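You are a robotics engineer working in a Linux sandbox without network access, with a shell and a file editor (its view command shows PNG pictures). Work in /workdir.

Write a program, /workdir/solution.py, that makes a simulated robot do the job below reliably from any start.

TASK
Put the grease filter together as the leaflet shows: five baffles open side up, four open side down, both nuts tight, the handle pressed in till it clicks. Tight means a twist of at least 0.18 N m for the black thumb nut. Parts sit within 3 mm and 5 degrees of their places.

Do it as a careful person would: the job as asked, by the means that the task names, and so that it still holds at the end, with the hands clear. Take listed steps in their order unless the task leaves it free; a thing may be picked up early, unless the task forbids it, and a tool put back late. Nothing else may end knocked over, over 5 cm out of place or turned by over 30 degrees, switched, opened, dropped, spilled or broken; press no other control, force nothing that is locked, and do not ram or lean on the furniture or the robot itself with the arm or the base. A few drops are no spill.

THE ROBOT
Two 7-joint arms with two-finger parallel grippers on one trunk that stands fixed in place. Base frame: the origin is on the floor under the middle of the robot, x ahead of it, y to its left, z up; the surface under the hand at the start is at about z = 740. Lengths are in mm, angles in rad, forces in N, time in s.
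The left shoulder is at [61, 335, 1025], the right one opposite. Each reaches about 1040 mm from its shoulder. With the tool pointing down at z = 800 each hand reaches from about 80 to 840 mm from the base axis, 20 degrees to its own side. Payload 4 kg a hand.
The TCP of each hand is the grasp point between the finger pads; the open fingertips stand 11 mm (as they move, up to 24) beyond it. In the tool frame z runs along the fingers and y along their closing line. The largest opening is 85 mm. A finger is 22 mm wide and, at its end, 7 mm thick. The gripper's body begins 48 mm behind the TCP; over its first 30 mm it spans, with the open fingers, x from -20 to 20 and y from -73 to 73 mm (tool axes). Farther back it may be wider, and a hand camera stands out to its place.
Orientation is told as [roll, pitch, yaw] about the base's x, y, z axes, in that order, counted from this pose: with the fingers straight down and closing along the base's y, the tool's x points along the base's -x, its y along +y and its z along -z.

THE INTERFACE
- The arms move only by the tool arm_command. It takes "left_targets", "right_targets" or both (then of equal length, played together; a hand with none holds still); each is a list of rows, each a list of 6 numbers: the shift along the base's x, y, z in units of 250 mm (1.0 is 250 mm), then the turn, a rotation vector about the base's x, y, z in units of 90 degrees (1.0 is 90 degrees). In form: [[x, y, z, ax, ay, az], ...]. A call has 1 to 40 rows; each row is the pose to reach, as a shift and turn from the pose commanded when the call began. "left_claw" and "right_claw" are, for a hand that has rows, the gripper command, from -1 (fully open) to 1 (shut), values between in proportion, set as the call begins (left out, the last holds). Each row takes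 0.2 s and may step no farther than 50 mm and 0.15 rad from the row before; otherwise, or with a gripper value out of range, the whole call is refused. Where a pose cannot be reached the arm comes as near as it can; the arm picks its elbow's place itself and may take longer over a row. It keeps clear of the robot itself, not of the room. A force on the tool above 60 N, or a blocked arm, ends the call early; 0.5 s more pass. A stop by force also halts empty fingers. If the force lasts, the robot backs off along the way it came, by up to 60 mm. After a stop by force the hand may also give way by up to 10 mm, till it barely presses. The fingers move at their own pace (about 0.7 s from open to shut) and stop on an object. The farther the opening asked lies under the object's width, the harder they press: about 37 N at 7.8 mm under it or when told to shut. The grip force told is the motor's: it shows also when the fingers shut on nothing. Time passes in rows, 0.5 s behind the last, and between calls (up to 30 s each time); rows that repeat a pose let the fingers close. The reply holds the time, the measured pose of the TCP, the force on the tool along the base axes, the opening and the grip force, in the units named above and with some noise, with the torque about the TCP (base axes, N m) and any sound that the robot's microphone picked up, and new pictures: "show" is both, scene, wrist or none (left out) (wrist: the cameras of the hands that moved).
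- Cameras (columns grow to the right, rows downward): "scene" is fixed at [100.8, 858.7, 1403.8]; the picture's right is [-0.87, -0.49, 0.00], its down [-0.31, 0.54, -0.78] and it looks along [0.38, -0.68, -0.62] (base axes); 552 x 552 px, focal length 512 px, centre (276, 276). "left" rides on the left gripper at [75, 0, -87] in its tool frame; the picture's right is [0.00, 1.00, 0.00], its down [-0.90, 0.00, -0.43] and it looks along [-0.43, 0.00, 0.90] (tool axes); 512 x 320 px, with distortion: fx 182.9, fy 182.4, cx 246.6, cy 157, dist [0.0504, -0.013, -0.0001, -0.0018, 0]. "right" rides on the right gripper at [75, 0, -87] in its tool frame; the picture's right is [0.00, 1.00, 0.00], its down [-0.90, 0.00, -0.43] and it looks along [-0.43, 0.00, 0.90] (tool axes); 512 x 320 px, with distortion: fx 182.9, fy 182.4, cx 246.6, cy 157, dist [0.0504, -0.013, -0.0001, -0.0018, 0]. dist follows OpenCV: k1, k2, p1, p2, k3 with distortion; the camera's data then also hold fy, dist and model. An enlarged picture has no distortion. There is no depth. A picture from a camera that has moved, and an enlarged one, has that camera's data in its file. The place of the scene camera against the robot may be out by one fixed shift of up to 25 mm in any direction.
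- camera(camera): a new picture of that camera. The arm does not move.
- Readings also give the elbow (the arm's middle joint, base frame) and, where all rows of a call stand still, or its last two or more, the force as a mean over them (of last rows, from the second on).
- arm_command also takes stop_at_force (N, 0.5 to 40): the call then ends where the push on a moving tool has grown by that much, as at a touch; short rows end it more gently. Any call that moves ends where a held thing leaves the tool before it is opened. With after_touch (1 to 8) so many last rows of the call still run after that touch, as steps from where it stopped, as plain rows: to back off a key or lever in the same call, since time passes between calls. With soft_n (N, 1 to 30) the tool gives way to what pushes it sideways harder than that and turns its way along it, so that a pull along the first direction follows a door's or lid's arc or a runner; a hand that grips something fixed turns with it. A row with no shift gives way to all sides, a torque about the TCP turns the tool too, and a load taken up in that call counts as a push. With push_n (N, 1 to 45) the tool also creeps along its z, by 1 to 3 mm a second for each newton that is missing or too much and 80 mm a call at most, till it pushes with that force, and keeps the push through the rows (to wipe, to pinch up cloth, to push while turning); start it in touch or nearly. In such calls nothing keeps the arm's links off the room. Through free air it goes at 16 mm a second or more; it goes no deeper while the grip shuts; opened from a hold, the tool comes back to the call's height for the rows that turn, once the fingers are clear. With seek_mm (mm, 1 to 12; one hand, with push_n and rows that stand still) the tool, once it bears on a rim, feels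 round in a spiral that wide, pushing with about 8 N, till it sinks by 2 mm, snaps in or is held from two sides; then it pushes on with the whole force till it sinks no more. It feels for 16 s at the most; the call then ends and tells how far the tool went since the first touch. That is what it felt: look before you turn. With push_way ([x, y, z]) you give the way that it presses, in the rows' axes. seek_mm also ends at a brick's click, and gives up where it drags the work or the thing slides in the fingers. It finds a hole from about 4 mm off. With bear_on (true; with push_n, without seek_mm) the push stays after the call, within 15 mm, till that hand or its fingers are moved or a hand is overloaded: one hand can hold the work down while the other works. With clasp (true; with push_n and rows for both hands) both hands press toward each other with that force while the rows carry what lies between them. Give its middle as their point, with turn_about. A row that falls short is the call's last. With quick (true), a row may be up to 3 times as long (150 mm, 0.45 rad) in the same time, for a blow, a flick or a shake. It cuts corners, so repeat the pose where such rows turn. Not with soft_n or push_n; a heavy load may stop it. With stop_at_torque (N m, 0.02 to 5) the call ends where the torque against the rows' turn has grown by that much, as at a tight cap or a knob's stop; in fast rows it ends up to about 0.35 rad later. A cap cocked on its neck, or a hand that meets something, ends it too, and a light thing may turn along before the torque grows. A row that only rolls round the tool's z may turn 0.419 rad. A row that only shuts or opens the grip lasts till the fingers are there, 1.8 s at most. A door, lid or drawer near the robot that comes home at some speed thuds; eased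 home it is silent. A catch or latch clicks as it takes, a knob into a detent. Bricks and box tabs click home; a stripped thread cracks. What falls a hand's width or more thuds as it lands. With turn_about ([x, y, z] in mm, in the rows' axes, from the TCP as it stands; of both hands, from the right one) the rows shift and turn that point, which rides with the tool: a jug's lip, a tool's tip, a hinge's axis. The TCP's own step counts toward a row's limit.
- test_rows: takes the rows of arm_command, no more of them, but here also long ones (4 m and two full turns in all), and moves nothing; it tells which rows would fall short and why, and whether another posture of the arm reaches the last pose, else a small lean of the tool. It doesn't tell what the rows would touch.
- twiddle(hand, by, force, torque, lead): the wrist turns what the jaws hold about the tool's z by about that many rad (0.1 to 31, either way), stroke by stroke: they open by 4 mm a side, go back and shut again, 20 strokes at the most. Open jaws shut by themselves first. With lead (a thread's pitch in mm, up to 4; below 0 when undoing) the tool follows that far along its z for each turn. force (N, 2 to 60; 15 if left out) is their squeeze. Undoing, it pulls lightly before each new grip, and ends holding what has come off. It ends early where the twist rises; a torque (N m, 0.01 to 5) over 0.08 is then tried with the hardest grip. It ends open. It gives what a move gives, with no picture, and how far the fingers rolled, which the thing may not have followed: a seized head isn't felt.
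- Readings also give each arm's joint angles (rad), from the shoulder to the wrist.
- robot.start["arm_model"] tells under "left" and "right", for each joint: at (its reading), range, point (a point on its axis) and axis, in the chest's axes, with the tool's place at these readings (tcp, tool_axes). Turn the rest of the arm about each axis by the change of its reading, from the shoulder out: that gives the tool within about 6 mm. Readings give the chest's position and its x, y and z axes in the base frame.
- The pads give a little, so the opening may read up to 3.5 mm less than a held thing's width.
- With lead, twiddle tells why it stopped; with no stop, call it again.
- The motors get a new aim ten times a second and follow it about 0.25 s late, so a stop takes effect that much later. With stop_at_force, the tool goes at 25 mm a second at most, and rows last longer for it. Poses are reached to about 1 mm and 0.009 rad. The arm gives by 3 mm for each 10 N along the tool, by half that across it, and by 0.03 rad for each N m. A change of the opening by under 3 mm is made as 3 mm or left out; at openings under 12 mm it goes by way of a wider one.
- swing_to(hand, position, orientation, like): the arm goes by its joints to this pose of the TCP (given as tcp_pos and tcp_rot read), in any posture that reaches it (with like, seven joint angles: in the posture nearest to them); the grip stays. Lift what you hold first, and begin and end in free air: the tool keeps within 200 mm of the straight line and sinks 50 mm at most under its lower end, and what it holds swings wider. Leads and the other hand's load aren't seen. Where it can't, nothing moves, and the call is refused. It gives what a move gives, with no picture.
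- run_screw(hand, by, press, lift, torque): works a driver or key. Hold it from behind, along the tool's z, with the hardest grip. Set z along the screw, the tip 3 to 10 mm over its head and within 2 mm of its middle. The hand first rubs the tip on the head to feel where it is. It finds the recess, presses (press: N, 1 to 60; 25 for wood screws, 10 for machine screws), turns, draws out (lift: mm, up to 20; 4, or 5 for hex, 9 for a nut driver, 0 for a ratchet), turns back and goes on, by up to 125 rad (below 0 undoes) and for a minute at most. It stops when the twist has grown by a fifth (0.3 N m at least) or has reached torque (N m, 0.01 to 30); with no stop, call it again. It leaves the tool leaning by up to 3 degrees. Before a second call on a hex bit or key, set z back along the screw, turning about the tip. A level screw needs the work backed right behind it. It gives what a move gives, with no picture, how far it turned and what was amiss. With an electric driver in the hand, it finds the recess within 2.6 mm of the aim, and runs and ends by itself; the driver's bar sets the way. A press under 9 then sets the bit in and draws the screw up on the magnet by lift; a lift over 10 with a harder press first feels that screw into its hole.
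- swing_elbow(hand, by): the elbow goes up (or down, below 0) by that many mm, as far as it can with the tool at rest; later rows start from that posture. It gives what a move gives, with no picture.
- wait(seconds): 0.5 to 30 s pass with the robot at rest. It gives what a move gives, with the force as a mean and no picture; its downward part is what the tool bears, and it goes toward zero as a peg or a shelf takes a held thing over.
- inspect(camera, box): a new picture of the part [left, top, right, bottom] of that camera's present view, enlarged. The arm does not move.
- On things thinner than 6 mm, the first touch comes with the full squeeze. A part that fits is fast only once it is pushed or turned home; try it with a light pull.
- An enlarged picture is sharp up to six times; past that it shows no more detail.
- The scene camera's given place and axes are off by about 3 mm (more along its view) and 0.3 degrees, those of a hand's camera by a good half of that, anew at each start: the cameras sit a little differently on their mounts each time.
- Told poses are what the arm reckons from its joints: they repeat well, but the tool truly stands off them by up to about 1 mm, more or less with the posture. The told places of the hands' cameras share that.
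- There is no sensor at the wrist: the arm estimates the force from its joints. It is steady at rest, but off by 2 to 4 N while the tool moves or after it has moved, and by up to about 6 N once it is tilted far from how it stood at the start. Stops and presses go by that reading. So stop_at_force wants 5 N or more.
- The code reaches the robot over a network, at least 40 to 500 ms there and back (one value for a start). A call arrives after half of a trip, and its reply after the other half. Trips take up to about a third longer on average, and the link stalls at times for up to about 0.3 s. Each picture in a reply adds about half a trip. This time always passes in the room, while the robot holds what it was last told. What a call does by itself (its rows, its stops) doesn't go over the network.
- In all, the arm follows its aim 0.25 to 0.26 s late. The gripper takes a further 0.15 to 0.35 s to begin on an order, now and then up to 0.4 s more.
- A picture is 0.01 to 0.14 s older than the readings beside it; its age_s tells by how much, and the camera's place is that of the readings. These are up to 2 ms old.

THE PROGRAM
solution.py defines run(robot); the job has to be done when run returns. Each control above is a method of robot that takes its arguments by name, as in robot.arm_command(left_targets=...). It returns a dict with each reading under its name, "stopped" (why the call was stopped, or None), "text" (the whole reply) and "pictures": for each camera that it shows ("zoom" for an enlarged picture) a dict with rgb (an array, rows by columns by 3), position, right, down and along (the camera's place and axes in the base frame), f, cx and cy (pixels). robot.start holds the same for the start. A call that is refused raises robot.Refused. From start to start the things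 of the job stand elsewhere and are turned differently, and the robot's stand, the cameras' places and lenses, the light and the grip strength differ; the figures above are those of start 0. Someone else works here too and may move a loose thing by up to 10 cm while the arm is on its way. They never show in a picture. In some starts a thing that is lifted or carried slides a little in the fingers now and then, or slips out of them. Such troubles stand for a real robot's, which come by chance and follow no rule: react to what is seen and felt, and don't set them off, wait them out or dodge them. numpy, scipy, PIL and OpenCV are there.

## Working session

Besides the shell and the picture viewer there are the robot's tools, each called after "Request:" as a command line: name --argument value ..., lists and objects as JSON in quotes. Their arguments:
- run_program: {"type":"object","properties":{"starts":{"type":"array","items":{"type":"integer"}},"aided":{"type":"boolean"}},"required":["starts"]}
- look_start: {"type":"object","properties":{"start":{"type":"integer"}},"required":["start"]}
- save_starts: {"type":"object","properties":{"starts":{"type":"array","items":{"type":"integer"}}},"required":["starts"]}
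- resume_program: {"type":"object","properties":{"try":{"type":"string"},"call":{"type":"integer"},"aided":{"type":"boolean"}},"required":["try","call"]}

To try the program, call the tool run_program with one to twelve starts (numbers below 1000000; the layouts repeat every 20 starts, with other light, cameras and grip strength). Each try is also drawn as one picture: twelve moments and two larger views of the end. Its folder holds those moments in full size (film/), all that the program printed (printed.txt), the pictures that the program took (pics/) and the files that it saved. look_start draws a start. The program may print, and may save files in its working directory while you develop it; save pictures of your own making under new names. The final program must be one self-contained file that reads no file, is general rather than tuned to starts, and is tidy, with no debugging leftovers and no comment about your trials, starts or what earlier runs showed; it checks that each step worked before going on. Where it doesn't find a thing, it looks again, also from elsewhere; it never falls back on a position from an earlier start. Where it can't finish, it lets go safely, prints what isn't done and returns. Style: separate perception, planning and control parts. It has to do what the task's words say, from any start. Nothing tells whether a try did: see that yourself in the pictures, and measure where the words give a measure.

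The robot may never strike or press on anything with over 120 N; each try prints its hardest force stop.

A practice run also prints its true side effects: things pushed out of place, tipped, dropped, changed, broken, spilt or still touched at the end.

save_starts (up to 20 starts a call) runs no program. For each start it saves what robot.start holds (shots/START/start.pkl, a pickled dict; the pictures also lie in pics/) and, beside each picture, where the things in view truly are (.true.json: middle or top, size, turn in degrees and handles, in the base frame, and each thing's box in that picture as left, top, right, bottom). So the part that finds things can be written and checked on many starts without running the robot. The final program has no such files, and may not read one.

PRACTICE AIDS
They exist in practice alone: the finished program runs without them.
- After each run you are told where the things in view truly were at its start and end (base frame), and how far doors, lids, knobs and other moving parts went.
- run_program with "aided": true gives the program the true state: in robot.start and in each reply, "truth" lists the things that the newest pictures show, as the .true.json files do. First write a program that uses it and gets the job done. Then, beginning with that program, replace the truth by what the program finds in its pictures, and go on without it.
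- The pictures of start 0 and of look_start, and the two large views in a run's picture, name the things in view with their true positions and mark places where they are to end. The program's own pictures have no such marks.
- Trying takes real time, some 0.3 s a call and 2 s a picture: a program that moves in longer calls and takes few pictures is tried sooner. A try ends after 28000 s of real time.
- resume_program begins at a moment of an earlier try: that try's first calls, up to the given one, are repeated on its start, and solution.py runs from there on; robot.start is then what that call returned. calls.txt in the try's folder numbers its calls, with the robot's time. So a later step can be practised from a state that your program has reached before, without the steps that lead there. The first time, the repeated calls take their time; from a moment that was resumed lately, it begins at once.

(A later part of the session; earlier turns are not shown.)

```bash
cd /workdir; ls; ls dev src runs; wc -l src/*.py; cat src/p0_head.py src/p1_models.py
```

```text
__pycache__
dev
pics
runs
shots
solution.py
src
start0
v
dev:
base.py
base2.py
g2.py
geofit.py
meas.py
mk.sh
mont.py
off.py
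rec.py
sh.py
survey0.py
t1.py
t2.py
t3.py
t4.py
t5.py
t6.py
t7.py
t8.py
x_common.py
x_fingers.py
x_mech.py
x_nut.py

runs:
001_start0
003_start8
004_start8
005_start8
006_start8
007_start8
008_start0
008_start1
008_start11
008_start13
008_start14
008_start16
008_start17
008_start18
008_start2
008_start5
008_start6
008_start7
009_start10
009_start12
009_start15
009_start19
009_start3
009_start4
009_start8
009_start9
010_start0
010_start1
010_start11
010_start13
010_start14
010_start16
010_start17
010_start18
010_start2
010_start5
010_start6
010_start7
011_start8
012_start8
013_start8
014_start20
014_start21
014_start22
014_start25

src:
p0_head.py
p1_models.py
p2_percep.py
p3_plan.py
p4_control.py
p5_job.py
   99 src/p0_head.py
  223 src/p1_models.py
  318 src/p2_percep.py
  302 src/p3_plan.py
   87 src/p4_control.py
  315 src/p5_job.py
 1344 total
"""Assemble the grease filter: nine baffles, clamp bar, two thumb nuts and the handle.

The file has five parts: geometry and part models, perception, planning, control, and the job.
Lengths are in mm, angles in rad, forces in N. A pose is a 4 x 4 matrix in the base frame.
"""
from dataclasses import dataclass, field, replace
from itertools import product

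import cv2
import numpy as np
from scipy.ndimage import gaussian_filter1d, maximum_filter
from scipy.optimize import least_squares
from scipy.spatial.transform import Rotation


class Trouble(Exception):
    """A step did not work out."""


# ======================================================================================
# Geometry
# ======================================================================================

TABLE_Z = 740.0
TOOL_DOWN = np.diag([-1.0, 1.0, -1.0, 1.0])


def shift(x=0.0, y=0.0, z=0.0):
    pose = np.eye(4)
    pose[:3, 3] = x, y, z
    return pose


def turn(x=0.0, y=0.0, z=0.0):
    """The rotation by the rotation vector (x, y, z)."""
    pose = np.eye(4)
    pose[:3, :3] = Rotation.from_rotvec([x, y, z]).as_matrix()
    return pose


def twist(step):
    """The pose for three shifts and a rotation vector."""
    return shift(*step[:3]) @ turn(*step[3:])


def inverse(pose):
    return np.linalg.inv(pose)


def apply(pose, points):
    return np.asarray(points, float) @ pose[:3, :3].T + pose[:3, 3]


def rotvec(pose):
    return Rotation.from_matrix(pose[:3, :3]).as_rotvec()


def heading(pose):
    return np.arctan2(pose[1, 0], pose[0, 0])


def flat_pose(x, y, yaw, z=TABLE_Z):
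    return shift(x, y, z) @ turn(z=yaw)


def tool_pose(x, y, z, yaw, tilt=0.0):
    """A pose of the tool pointing down; a positive tilt raises the camera's side."""
    return shift(x, y, z) @ turn(z=yaw) @ turn(y=tilt) @ TOOL_DOWN


def raised(pose, by):
    return shift(z=by) @ pose


def blend(start, end, share):
    """The pose that share of the way from start to end."""
    pose = turn(*share * rotvec(end @ inverse(start))) @ start
    pose[:3, 3] = start[:3, 3] + share * (end[:3, 3] - start[:3, 3])
    return pose


def gap(start, end):
    """The distance and the angle between two poses."""
    return np.linalg.norm(end[:3, 3] - start[:3, 3]), np.linalg.norm(rotvec(end @ inverse(start)))


def between(start, end, stride, angle):
    """Evenly spaced poses after start and up to end."""
    count = int(max(1, *np.ceil(np.divide(gap(start, end), (stride, angle)))))
    return [blend(start, end, (k + 1) / count) for k in range(count)]


def wrap(angle, period=2 * np.pi):
    return (angle + period / 2) % period - period / 2


def unit(vectors):
    return vectors / np.maximum(np.linalg.norm(vectors, axis=-1, keepdims=True), 1e-9)


# ======================================================================================
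# Part models: visible edges, and boxes that hide what lies behind them
# ======================================================================================

def box(x0, x1, y0, y1, z0, z1):
    return np.sort([[x0, y0, z0], [x1, y1, z1]], axis=0).astype(float)


def box_edges(corners):
    bits = [(i, j, k) for i in (0, 1) for j in (0, 1) for k in (0, 1)]
    at = {b: corners[list(b), [0, 1, 2]] for b in bits}
    return [(at[a], at[b]) for a in bits for b in bits
            if a < b and sum(p != q for p, q in zip(a, b)) == 1]


def chain(*points):
    return list(zip(points[:-1], points[1:]))


def ring(x, y, z, radius, sides=16):
    angles = np.linspace(0, 2 * np.pi, sides + 1)
    return chain(*[(x + radius * np.cos(a), y + radius * np.sin(a), z) for a in angles])


def disc_boxes(x, y, z0, z1, radius):
    """Boxes that fill most of an upright cylinder."""
    return [box(x - radius * np.cos(a), x + radius * np.cos(a),
                y - radius * np.sin(a), y + radius * np.sin(a), z0, z1)
            for a in np.linspace(0.15, np.pi / 2 - 0.15, 7)]


class Shape:
    """A part's model, with its origin under its middle and its length along x.

    Its edge points fall into four groups, two sides and two ends; the sides may be thinned out.
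    It looks the same after a turn by its period.
    """

    def __init__(self, name, lines, boxes, spacing=2.0, thinning=1, period=np.pi, tone=None):
        self.name, self.spacing, self.thinning, self.period, self.tone = name, spacing, thinning, period, tone
        self.lines, self.boxes = np.array(lines, float), np.array(boxes, float)
        self.bounds = np.array([self.boxes[:, 0].min(0), self.boxes[:, 1].max(0)])
        points, tangents = [np.zeros((0, 3))], [np.zeros((0, 3))]
        for a, b in self.lines:
            count = max(1, round(np.linalg.norm(b - a) / spacing))
            points.append(a + np.outer((np.arange(count) + 0.5) / count, b - a))
            tangents.append(np.tile(unit(b - a), (count, 1)))
        points, tangents = np.vstack(points), np.vstack(tangents)
        side = (np.abs(tangents[:, 0]) > 0.999) & (np.abs(points[:, 1]) > 0.55 * self.bounds[1, 1])
        keep = ~side | (np.arange(len(side)) % thinning == 0)
        self.points, self.tangents = points[keep], tangents[keep]
        self.groups = np.where(side, points[:, 1] > 0, 2 + (points[:, 0] > 0))[keep]

    def moved(self, name, pose, period=None):
        """The same part after a shift and quarter turns."""
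        return Shape(name, apply(pose, self.lines), np.sort(apply(pose, self.boxes), axis=1),
                     self.spacing, self.thinning, period or self.period, self.tone)

    def hides(self, points, eye):
        """Which of the points it hides from the eye; all are given in its own axes."""
        way = eye - points
        way[np.abs(way) < 1e-9] = 1e-9
        near = (self.boxes[:, 0] + 0.25 - points[:, None]) / way[:, None]
        far = (self.boxes[:, 1] - 0.25 - points[:, None]) / way[:, None]
        enter, leave = np.minimum(near, far).max(2), np.maximum(near, far).min(2)
        return ((enter < leave) & (leave > 0) & (enter < 1)).any(1)


RIB_PITCH, LEDGE_TOP, POST_TOP, SIDE_TOP, WALL_TOP = 25.0, 3.0, 28.6, 31.2, 38.2
STUD_X, STUD_TOP = 127.0, 56.0
PEG_X, PEG_LENGTH = 36.0, 9.0
BAR_HEIGHT, BLOCK_HEIGHT, NUT_HEIGHT = 12.0, 14.0, 15.0


def frame_shape():
    lines, boxes = [], []
    for s in (1, -1):
        walls = [box(-120.5, 120.5, s * 96.6, s * 107.8, 0, WALL_TOP),
                 box(s * 120.5, s * 133.8, -107.8, 107.8, 0, SIDE_TOP)]
        posts = [box(k * RIB_PITCH - 4.7, k * RIB_PITCH + 4.7, s * 76.4, s * 88.6,
                     LEDGE_TOP, POST_TOP) for k in (-3, -1, 1, 3)]
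        for solid in walls + posts:
            lines += [(a, b) for a, b in box_edges(solid) if max(a[2], b[2]) > LEDGE_TOP]
        lines += [((-120.5, s * 76.5, LEDGE_TOP), (120.5, s * 76.5, LEDGE_TOP)),
                  ((-133.8, s * 107.8, 0), (133.8, s * 107.8, 0)),
                  ((s * 133.8, -107.8, 0), (s * 133.8, 107.8, 0)),
                  ((s * 120.5, -76.5, 0), (s * 120.5, 76.5, 0))]
        boxes += walls + posts + [box(s * STUD_X - 3, s * STUD_X + 3, -3, 3, SIDE_TOP, STUD_TOP)]
        for x in np.arange(-4, 5) * RIB_PITCH:
            boxes.append(box(x - 2.3, x + 2.3, s * 89, s * 96.6, 0, 34))
            lines.append(((x, s * 89, WALL_TOP), (x, s * 96.6, WALL_TOP)))
    return Shape("frame", lines, boxes, spacing=4.0)


def baffle_shape():
    """A baffle with its open side up."""
    lines, boxes = [], [box(-87.5, 87.5, -18, 18, 0, 1.2)]
    for s in (1, -1):
        boxes += [box(-95, 95, s * 16.8, s * 18, 0, 18), box(-95, 95, s * 3.8, s * 18, 0, 1.2)]
        lines += [((-95, s * y, z), (95, s * y, z)) for y, z in ((17.7, 18), (17.8, 0), (16.8, 1.2))]
        for z in (0, 1.2):
            lines.append(((s * 87.5, -3.8, z), (s * 87.5, 3.8, z)))
            for t in (1, -1):
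                lines += [((s * 95, t * 17, z), (s * 95, t * 5.2, z)),
                          ((s * 93.5, t * 3.8, z), (s * 87.5, t * 3.8, z))]
        lines += [((s * 95, t * 17.5, 1.2), (s * 95, t * 17.5, 18)) for t in (1, -1)]
    return Shape("baffle, open side up", lines, boxes, thinning=3)


def slab_shape(name, length, width, height, holes, hole_radius, tone=None):
    x, y, r = length / 2 - 0.2, width / 2 - 0.2, 3.0
    lines = [line for hole in holes for line in ring(hole, 0, height, hole_radius, 12)]
    for z in (0, height):
        for s in (1, -1):
            lines += [((r - x, s * y, z), (x - r, s * y, z)), ((s * x, r - y, z), (s * x, y - r, z))]
    return Shape(name, lines, [box(-x, x, -y, y, 0, height)], thinning=3, tone=tone)


def nut_shape():
    lines = ring(0, 0, NUT_HEIGHT - 0.5, 13.8, 32) + ring(0, 0, 4.5, 13.8, 32) + ring(0, 0, NUT_HEIGHT, 3.3, 8)
    return Shape("nut", lines, disc_boxes(0, 0, 4.5, NUT_HEIGHT, 13.8), period=0, tone="black")


def handle_shape():
    """The upright handle; its origin lies between the soles of its legs."""
    boxes, lines = [box(-43.6, 43.6, -6.6, 6.6, 19.4, 30.6)], []
    outline = [(-43.6, 0.4), (-43.6, 30.6), (43.6, 30.6), (43.6, 0.4), (28.4, 0.4), (28.4, 19.4),
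               (-28.4, 19.4), (-28.4, 0.4), (-43.6, 0.4)]
    for s in (1, -1):
        lines += chain(*[(x, s * 6.6, z) for x, z in outline])
        boxes += [box(s * 28.4, s * 43.6, -6.6, 6.6, 0.4, 20),
                  box(s * PEG_X - 3, s * PEG_X + 3, -3, 3, -PEG_LENGTH, 0)]
    lines += [((x, -6.6, z), (x, 6.6, z)) for x, z in outline[:-1]]
    return Shape("handle, upright", lines, boxes, tone="black")


FRAME = frame_shape()
BAFFLE_UP = baffle_shape()
BAFFLE_DOWN = BAFFLE_UP.moved("baffle, open side down", shift(z=18) @ turn(x=np.pi))
BAR = slab_shape("clamp bar", 272, 22, BAR_HEIGHT, (-STUD_X, -PEG_X, PEG_X, STUD_X), 3.7)
BLOCK = slab_shape("handle block", 104, 32, BLOCK_HEIGHT, (-PEG_X, PEG_X), 4.3, tone="tan")
NUT = nut_shape()
HANDLE = handle_shape()
HANDLE_LAID = shift(y=11, z=7) @ turn(x=np.pi / 2)
HANDLE_FLAT = HANDLE.moved("handle, lying", HANDLE_LAID, period=2 * np.pi)
HANDLE_IN_BLOCK = HANDLE.moved("handle, in its block", shift(z=BLOCK_HEIGHT))


def tip_reach(opening):
    """How far the fingertips stand beyond the TCP."""
    return np.interp(opening, [14, 28, 36, 46, 65, 85], [24.5, 24.0, 23.3, 21.9, 18.0, 11.0])


def gripper_shape(opening):
    """The gripper in the tool's axes, a little oversize."""
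    tip, half = tip_reach(opening), opening / 2
    boxes = [box(-40, 40, -48, 48, -110, -52)]
    for s in (1, -1):
        boxes += [box(-13, 13, s * (half - 1), s * (half + 14), tip - 45, tip + 1.5),
                  box(-15, 15, s * (half - 1), s * (half + 30), tip - 60, tip - 24),
                  box(-21, 21, s * min(half - 1, 14), s * (half + 42), -70, tip - 46),
                  box(-21, 21, s * 14, s * 85, -90, tip - 58)]
    return Shape("gripper", [], boxes)


def gripper_points(opening):
    """Points on the outside of the fingers, the gripper, the camera and the wrist, in the tool's axes."""
    tip, half = tip_reach(opening), opening / 2
    profile = [(half, tip), (half, tip - 12), (half, tip - 24), (half + 7.5, tip), (half + 7.5, tip - 7),
               (half + 7.5, tip - 14), (half + 13, tip - 19), (half + 19, tip - 28), (half + 25, tip - 38),
               (half + 31, tip - 47), (half / 2 + 52, tip - 70), (73, -70), (73, -85)]
    points = [(x, s * y, z) for y, z in profile for s in (1, -1) for x in (-11, -4, 4, 11)]
    points += [(x, y, -48) for x in (-20, 0, 20) for y in (-25, 0, 25)]
    points += [(radius * np.cos(a), radius * np.sin(a), z) for a in np.arange(12) * np.pi / 6
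               for radius, z in ((38, -75), (42, -110), (48, -150), (48, -200))]
    points += list(product((55, 78, 100), (-28, 0, 28), (-78, -120)))
    return np.array(points, float)


def pads_shape():
    """The outline of the fully open finger pads, as the hand camera sees it, in the tool's axes."""
    lines = []
    for s in (1, -1):
        lines += [((-10.7, s * 42.65, -18), (-10.7, s * 42.65, 3)), ((11, s * 49.5, -4), (11, s * 49.5, 5)),
                  ((-6, s * 42.65, 10.8), (6, s * 42.65, 10.8)), ((10.1, s * 43.7, 9), (10.1, s * 48, 9))]
    return Shape("pads", lines, [box(-1, 1, -1, 1, -60, -59)], spacing=0.7)


@dataclass(eq=False)
class Thing:
    """A part at a pose, with how well the pictures bear that out (0 to 1)."""
    shape: Shape
    pose: np.ndarray
    support: float = 1.0

    @property
    def at(self):
        return self.pose[:3, 3]

    def hides(self, points, eye):
        local = inverse(self.pose)
        return self.shape.hides(apply(local, points), apply(local, eye))

    @property
    def corners(self):
        return apply(self.pose, list(product(*self.shape.bounds.T)))

    def outline(self, margin=0.0):
        """The corners of its footprint on the table."""
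        middle, size, angle = cv2.minAreaRect(self.corners[:, :2].astype(np.float32))
        return cv2.boxPoints((middle, (size[0] + 2 * margin, size[1] + 2 * margin), angle))

    def distance(self, points):
        """How far the nearest of the points is from it, or from what lies under it."""
        local = apply(inverse(self.pose), points)[:, None]
        outside = np.maximum(self.shape.boxes[:, 0] - local, local - self.shape.boxes[:, 1])
        outside[..., 2] = local[..., 2] - self.shape.boxes[:, 1, 2]
        return float(np.linalg.norm(np.maximum(outside, 0), axis=2).min())

    def overlaps(self, other, margin=0.0):
        return cv2.intersectConvexConvex(self.outline(margin), other.outline())[0] > 0
```

```bash
cd /workdir; cat src/p2_percep.py
```

```text
# ======================================================================================
# Perception
# ======================================================================================

PROFILE_STEP = 0.5                      # px between samples across an edge
SAMPLE_STEPS = np.vstack([np.zeros(6), np.random.default_rng(0).uniform(-1, 1, (1500, 6))])


def sample(image, pixels, outside=0.0):
    """The image's values at (..., 2) pixel places."""
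    flat = (pixels.reshape(len(pixels), -1, 2) - 0.5).astype(np.float32)
    values = cv2.remap(image, flat[..., 0], flat[..., 1], cv2.INTER_LINEAR, borderValue=outside)
    return values.reshape(pixels.shape[:-1] + image.shape[2:])


def camera_pose(picture):
    pose = shift(*picture["position"])
    axes = np.column_stack([picture["right"], picture["down"], picture["along"]])
    pose[:3, :3] = Rotation.from_matrix(axes).as_matrix()
    return pose


class View:
    """An enlarged picture of a hand camera, with the tool's pose and the camera's mount."""

    def __init__(self, picture, tool, mount, opening=None):
        self.picture, self.rgb = picture, np.asarray(picture["rgb"], np.float32)
        self.grey = self.rgb.mean(2)
        self.f, self.centre = picture["f"], np.array([picture["cx"], picture["cy"]])
        self.tool, self.mount = tool, mount
        self.blockers = [] if opening is None else [Thing(gripper_shape(opening), tool)]
        smooth = cv2.GaussianBlur(self.grey, (0, 0), 1.0)
        self.slope = np.dstack(np.gradient(smooth)[::-1])
        self.faint = max(0.9, 2.5 * np.percentile(np.linalg.norm(self.slope, axis=2), 35))

    @property
    def eye(self):
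        return (self.tool @ self.mount)[:3, 3]

    def project(self, points):
        local = apply(inverse(self.tool @ self.mount), points)
        return self.f * local[..., :2] / np.maximum(local[..., 2:], 1.0) + self.centre

    def frames(self, pixels, margin=3):
        size = self.grey.shape[::-1]
        return ((pixels > margin) & (pixels < np.subtract(size, margin))).all(-1)


class Trace:
    """The edge strength (0 to 1) across each visible edge point of a thing, in one view."""

    def __init__(self, view, thing, blockers, slack):
        shape, pose = thing.shape, thing.pose
        points = apply(pose, shape.points)
        seen = np.flatnonzero(view.frames(view.project(points)))
        for blocker in (*view.blockers, thing, *blockers):
            seen = seen[~blocker.hides(points[seen], view.eye)]
        self.count = len(seen)
        if not self.count:
            return
        self.local, self.groups = shape.points[seen], shape.groups[seen]
        self.pixels = view.project(points[seen])
        along = unit(view.project(apply(pose, self.local + 0.1 * shape.tangents[seen])) - self.pixels)
        self.normals = along[:, ::-1] * [-1, 1]
        self.jacobian = np.column_stack([
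            self.across(view.project(apply(pose @ twist(step), self.local))) / 1e-3
            for step in 1e-3 * np.eye(6)])
        self.span = float(np.percentile(np.abs(self.jacobian) @ slack, 90))
        half = int((min(self.span, 70) + 6) / PROFILE_STEP)
        self.offsets = np.arange(-half, half + 1) * PROFILE_STEP
        grid = (self.pixels[:, None, None] + self.normals[:, None, None] * self.offsets[:, None, None]
                + along[:, None, None] * np.linspace(-2, 2, 5)[:, None])
        grid = np.clip(grid, 0.5, np.subtract(view.grey.shape[::-1], 0.5))
        profile = sample(view.grey, grid).mean(2)
        sigma = 0.9 / PROFILE_STEP
        step = gaussian_filter1d(profile, sigma, order=1)
        step -= gaussian_filter1d(step, 3 * sigma)
        ridge = 0.8 * sigma * gaussian_filter1d(profile, sigma, order=2, truncate=6)
        self.energy = np.hypot(step, ridge) / PROFILE_STEP / view.faint
        self.strength = self.energy / (self.energy + 1.5)

    def across(self, pixels):
        return ((pixels - self.pixels) * self.normals).sum(1)

    def scores(self, steps):
        """The summed edge strength under the model after each of these small steps."""
        smooth = gaussian_filter1d(self.strength, max(0.3, 0.08 * self.span) / PROFILE_STEP)
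        index = np.rint(steps @ self.jacobian.T / PROFILE_STEP).astype(int) + len(self.offsets) // 2
        return smooth[np.arange(self.count), np.clip(index, 0, len(self.offsets) - 1)].sum(1)

    def nearest_edges(self, within):
        """Each point's distance to the edge next to it (px), and that edge's strength."""
        energy, rows = self.energy, np.arange(self.count)
        peaks = np.zeros(energy.shape, bool)
        peaks[:, 1:-1] = (energy[:, 1:-1] >= energy[:, :-2]) & (energy[:, 1:-1] > energy[:, 2:])
        liking = peaks * self.strength * np.exp(-0.5 * (self.offsets / within) ** 2)
        best = np.clip(liking.argmax(1), 1, len(self.offsets) - 2)
        before, at, after = (energy[rows, best + k] for k in (-1, 0, 1))
        fine = np.clip(0.5 * (after - before) / np.maximum(2 * at - before - after, 1e-6), -1, 1)
        return self.offsets[best] + fine * PROFILE_STEP, self.strength[rows, best] * peaks[rows, best]


def traces_of(thing, views, blockers, slack):
    traces = [Trace(view, thing, blockers, slack) for view in views]
    return [trace for trace in traces if trace.count >= 8]


def edge_support(thing, views, blockers=()):
    """How well a thing's edges lie on edges of the pictures; each side and end that shows must."""
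    sums, counts = np.zeros(4), np.zeros(4)
    for trace in traces_of(thing, views, blockers, np.zeros(6)):
        distance, strength = trace.nearest_edges(1.0)
        hits = np.clip(2 * strength, 0, 1) ** 2 * np.exp(-0.5 * (distance / 0.9) ** 2)
        sums += np.bincount(trace.groups, hits, 4)
        counts += np.bincount(trace.groups, minlength=4)
    shown = counts >= 8
    return float(np.prod(sums[shown] / counts[shown]) ** (1 / shown.sum())) if counts.sum() >= 32 else 0.0


def fit(thing, views, slack, blockers=()):
    """The thing at the pose, within its slack (in its own axes), that suits the views best."""
    slack = np.asarray(slack, float)
    thing = Thing(thing.shape, thing.pose.copy(), 0.0)
    for spread in (1.0, 0.4, 0.15):
        traces = traces_of(thing, views, blockers, slack * spread)
        if not traces:
            return thing
        steps = SAMPLE_STEPS * slack * spread
        thing.pose = thing.pose @ twist(steps[np.argmax(sum(t.scores(steps) for t in traces))])
    for within in (1.5, 1.2, 1.0, 1.0):
        normal, right = 4 * np.eye(6), np.zeros(6)
        for trace in traces_of(thing, views, blockers, np.zeros(6)):
            distance, strength = trace.nearest_edges(within)
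            weight = strength ** 2 / (1 + (distance / (0.6 * within)) ** 2) ** 2
            jacobian = trace.jacobian * slack
            normal += jacobian.T @ (jacobian * weight[:, None])
            right += jacobian.T @ (distance * weight)
        thing.pose = thing.pose @ twist(slack * np.linalg.solve(normal, right))
    thing.support = edge_support(thing, views, blockers)
    return thing


def true_mount(views):
    """Where the camera sits on the tool, from its views of the open fingers over changing ground."""
    brightest = np.max([cv2.GaussianBlur(view.rgb, (0, 0), 0.8) for view in views], axis=0)
    silhouette = np.minimum(brightest, 0.6 * np.percentile(brightest, 75))
    view = View({**views[0].picture, "rgb": silhouette}, np.eye(4), views[0].mount)
    view.faint = 3.0
    fits = [fit(Thing(pads_shape(), shift(z=z)), [view], [5, 5, 4, 0, 0, 0]) for z in (-6, 0, 6)]
    pads = fit(max(fits, key=lambda thing: thing.support), [view], [1, 1, 1, 0, 0, 0])
    return inverse(pads.pose) @ view.mount if pads.support > 0.6 else view.mount


def on_table(reach, angle):
    """The slack of a thing that lies flat."""
    return np.array([reach, reach, 0, 0, 0, angle])


class TableMap:
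    """The views laid flat on level planes over a stretch of the table."""

    CELL = 2.0

    def __init__(self, views, low, high):
        self.views, self.low = views, np.asarray(low, float)
        axes = [np.arange(a, b, self.CELL) for a, b in zip(low, high)]
        self.grid = np.dstack(np.meshgrid(*axes))
        self.layers = {}

    def laid_flat(self, height):
        """For each view: the pixel over each cell at that height, and its weight."""
        points = np.dstack([self.grid, np.full(self.grid.shape[:2], TABLE_Z + height)])
        for view in self.views:
            pixels = view.project(points)
            steepness = -unit(points - view.eye)[..., 2]
            yield view, pixels, (view.frames(pixels) * steepness ** 4).astype(np.float32)

    def edge_layers(self, height):
        """Edge strength at that height, as cosine and sine of twice the edge's normal angle."""
        if height not in self.layers:
            total, weights = 0, 0.05
            for view, pixels, weight in self.laid_flat(height):
                slope = sample(view.slope, pixels) / view.faint
                gx, gy = ((slope * np.gradient(pixels, axis=axis)).sum(2) for axis in (1, 0))
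                size = np.linalg.norm(slope, axis=2)
                double = (gx + 1j * gy) ** 2 / (gx ** 2 + gy ** 2 + 1e-9)
                total, weights = total + weight * double * size / (size + 2), weights + weight
            self.layers[height] = [(part / weights).astype(np.float32) for part in (total.real, total.imag)]
        return self.layers[height]

    def tone_layer(self, tone, height):
        """How black, tan or blue each cell looks at that height."""
        if (tone, height) not in self.layers:
            total, weights = 0, 0.02
            for view, pixels, weight in self.laid_flat(height):
                total, weights = total + weight * sample(toned(view, tone), pixels), weights + weight
            self.layers[tone, height] = (total / weights).astype(np.float32)
        return self.layers[tone, height]

    def scores(self, shape, yaw):
        """How well the shape, seen from above and turned by yaw, matches at each cell."""
        half = int((np.abs(shape.bounds[:, :2]).max() * 1.35 + 10) / self.CELL)
        size = (2 * half + 1,) * 2
        if shape.tone:
            cells = np.dstack(np.meshgrid(*[np.arange(-half, half + 1) * self.CELL] * 2))
            points = apply(turn(z=-yaw), np.dstack([cells, np.zeros(size)]))[..., None, :2]
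            inside = ((points > shape.boxes[:, 0, :2]) & (points < shape.boxes[:, 1, :2])).all(3).any(2)
            near, wide = (cv2.dilate(inside.astype(np.uint8), np.ones((k, k))) > 0 for k in (3, 9))
            rim = wide & ~near
            kernel = (inside / inside.sum() - rim / rim.sum()).astype(np.float32)
            layer = self.tone_layer(shape.tone, round(shape.bounds[1, 2] - 3))
            return cv2.filter2D(layer, -1, kernel, borderType=cv2.BORDER_CONSTANT)
        level = np.abs(shape.tangents[:, 2]) < 0.1
        shown = level & ~shape.hides(shape.points, np.array([0, 0, 1e5])) & (shape.points[:, 2] > 0.5)
        points, tangents = (apply(turn(z=yaw), p[shown]) for p in (shape.points, shape.tangents))
        double = -(tangents[:, 0] + 1j * tangents[:, 1]) ** 2
        heights, total = np.rint(points[:, 2] / 3).astype(int) * 3, 0
        cells = np.rint(points[:, :2] / self.CELL).astype(int) + half
        for height in np.unique(heights):
            here = heights == height
            for layer, part in zip(self.edge_layers(height), (double.real, double.imag)):
                kernel = np.zeros(size, np.float32)
                np.add.at(kernel, (cells[here, 1], cells[here, 0]), part[here] / len(points))
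                total = total + cv2.filter2D(layer, -1, kernel, borderType=cv2.BORDER_CONSTANT)
        return total

    def candidates(self, shape, count):
        """The places where the shape matches best, as things that are still to be fitted."""
        stride = 3.0 / np.abs(shape.bounds[:, :2]).max()
        yaws = np.arange(0, max(shape.period, stride / 2), stride)
        best = np.full(self.grid.shape[:2], -np.inf, np.float32)
        best_yaw = np.zeros(best.shape)
        for yaw in yaws:
            scores = self.scores(shape, yaw)
            best_yaw[scores > best] = yaw
            best = np.maximum(best, scores)
        rows, columns = np.nonzero((best == maximum_filter(best, 9)) & (best > 0.05))
        order = np.argsort(-best[rows, columns])[:count]
        return [Thing(shape, flat_pose(*self.grid[r, c], best_yaw[r, c]), float(best[r, c]))
                for r, c in zip(rows[order], columns[order])]

    def patches(self, tone, height):
        """Blocks of that height over the large patches of a tone."""
        mask = cv2.morphologyEx((self.tone_layer(tone, 0) > 0.5).astype(np.uint8), cv2.MORPH_OPEN, np.ones((9, 9)))
        for contour in cv2.findContours(mask, cv2.RETR_EXTERNAL, cv2.CHAIN_APPROX_SIMPLE)[0]:
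            x, y, width, depth = np.array(cv2.boundingRect(contour)) * self.CELL
            solid = box(-width / 2, width / 2, -depth / 2, depth / 2, 0, height)
            yield Thing(Shape("obstacle", [], [solid]), flat_pose(*self.low + (x + width / 2, y + depth / 2), 0))


def toned(view, tone):
    """How black, tan or blue (0 to 1) each pixel is, against the colour of the table."""
    bright = view.grey > np.percentile(view.grey, 55)
    relative = view.rgb / np.median(view.rgb[bright], axis=0)
    if tone == "black":
        return np.clip((0.6 - relative.max(2)) / 0.16, 0, 1).astype(np.float32)
    red, green, blue = np.moveaxis(relative, 2, 0)
    if tone == "blue":
        return np.clip(((blue - red) / (blue + 0.1) - 0.25) / 0.15, 0, 1).astype(np.float32)
    yellow = (np.minimum(red, 1.1 * green) - blue) / (red + 0.1)
    return (np.clip((yellow - 0.1) / 0.1, 0, 1) * (red > 0.5)).astype(np.float32)


def find_frame(table, last=None):
    """The frame, first where it was seen last and then anywhere on the map."""
    slack = on_table(6, 0.04)
    frame = last and fit(last, table.views, slack)
    if not frame or frame.support < 0.5:
        frame = max((fit(thing, table.views, slack) for thing in table.candidates(FRAME, 3)),
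                    key=lambda thing: thing.support, default=None)
    if not frame or frame.support < 0.4:
        raise Trouble("the frame is not to be seen")
    if last and abs(wrap(heading(frame.pose) - heading(last.pose))) > np.pi / 2:
        frame.pose = frame.pose @ turn(z=np.pi)
    return frame


def slack_of(shape, reach):
    """The slack of a flat-lying part whose points may be off by that much."""
    return on_table(reach, reach / np.abs(shape.bounds[:, :2]).max() if shape.period else 0)


def find_loose(table, frame, wanted, refuted):
    """The parts on the table; `wanted` pairs the shapes of a kind of part with its number."""
    fitted = []
    for shapes, count in wanted:
        for shape in shapes if count else ():
            candidates = [thing for thing in table.candidates(shape, 80)
                          if not thing.overlaps(frame, -3) and thing.at[0] < frame.at[0] + 280
                          and not any(old.shape is shape and gap(old.pose, thing.pose)[0] < 6 for old in refuted)]
            for candidate in candidates[:3 + count * 3 // len(shapes)]:
                thing = fit(candidate, table.views, slack_of(shape, 5), [frame])
                thing.support = (thing.support + candidate.support) / 2
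                fitted.append((thing, shapes, count))
    found = []
    for thing, shapes, count in sorted(fitted, key=lambda entry: -entry[0].support):
        crowded = any(thing.overlaps(other, -3) and {thing.shape, other.shape} != {BLOCK, HANDLE_IN_BLOCK}
                      for other in found)
        if thing.support > 0.42 and not crowded and sum(other.shape in shapes for other in found) < count:
            found.append(thing)
    return found


def find_obstacles(table, loose):
    """The tall blue carton and the rack on its tan board, which stand beside the parts."""
    blocks = [thing for thing in loose if thing.shape is BLOCK]
    return [*table.patches("blue", 180),
            *(patch for patch in table.patches("tan", 62) if not any(patch.overlaps(block) for block in blocks))]


def fit_in_hand(part, view):
    """A held part where it should sit between the fingers, or where it has slid to."""
    firm = fit(part, [view], [1.5, 0.8, 1.2, 0.008, 0.012, 0.008])
    slid = fit(part, [view], [12, 0, 8, 0, 0.2, 0])
    slid = fit(slid, [view], [1, 0.8, 1, 0.008, 0.012, 0.008])
    return slid if slid.support > firm.support + 0.08 else firm
```

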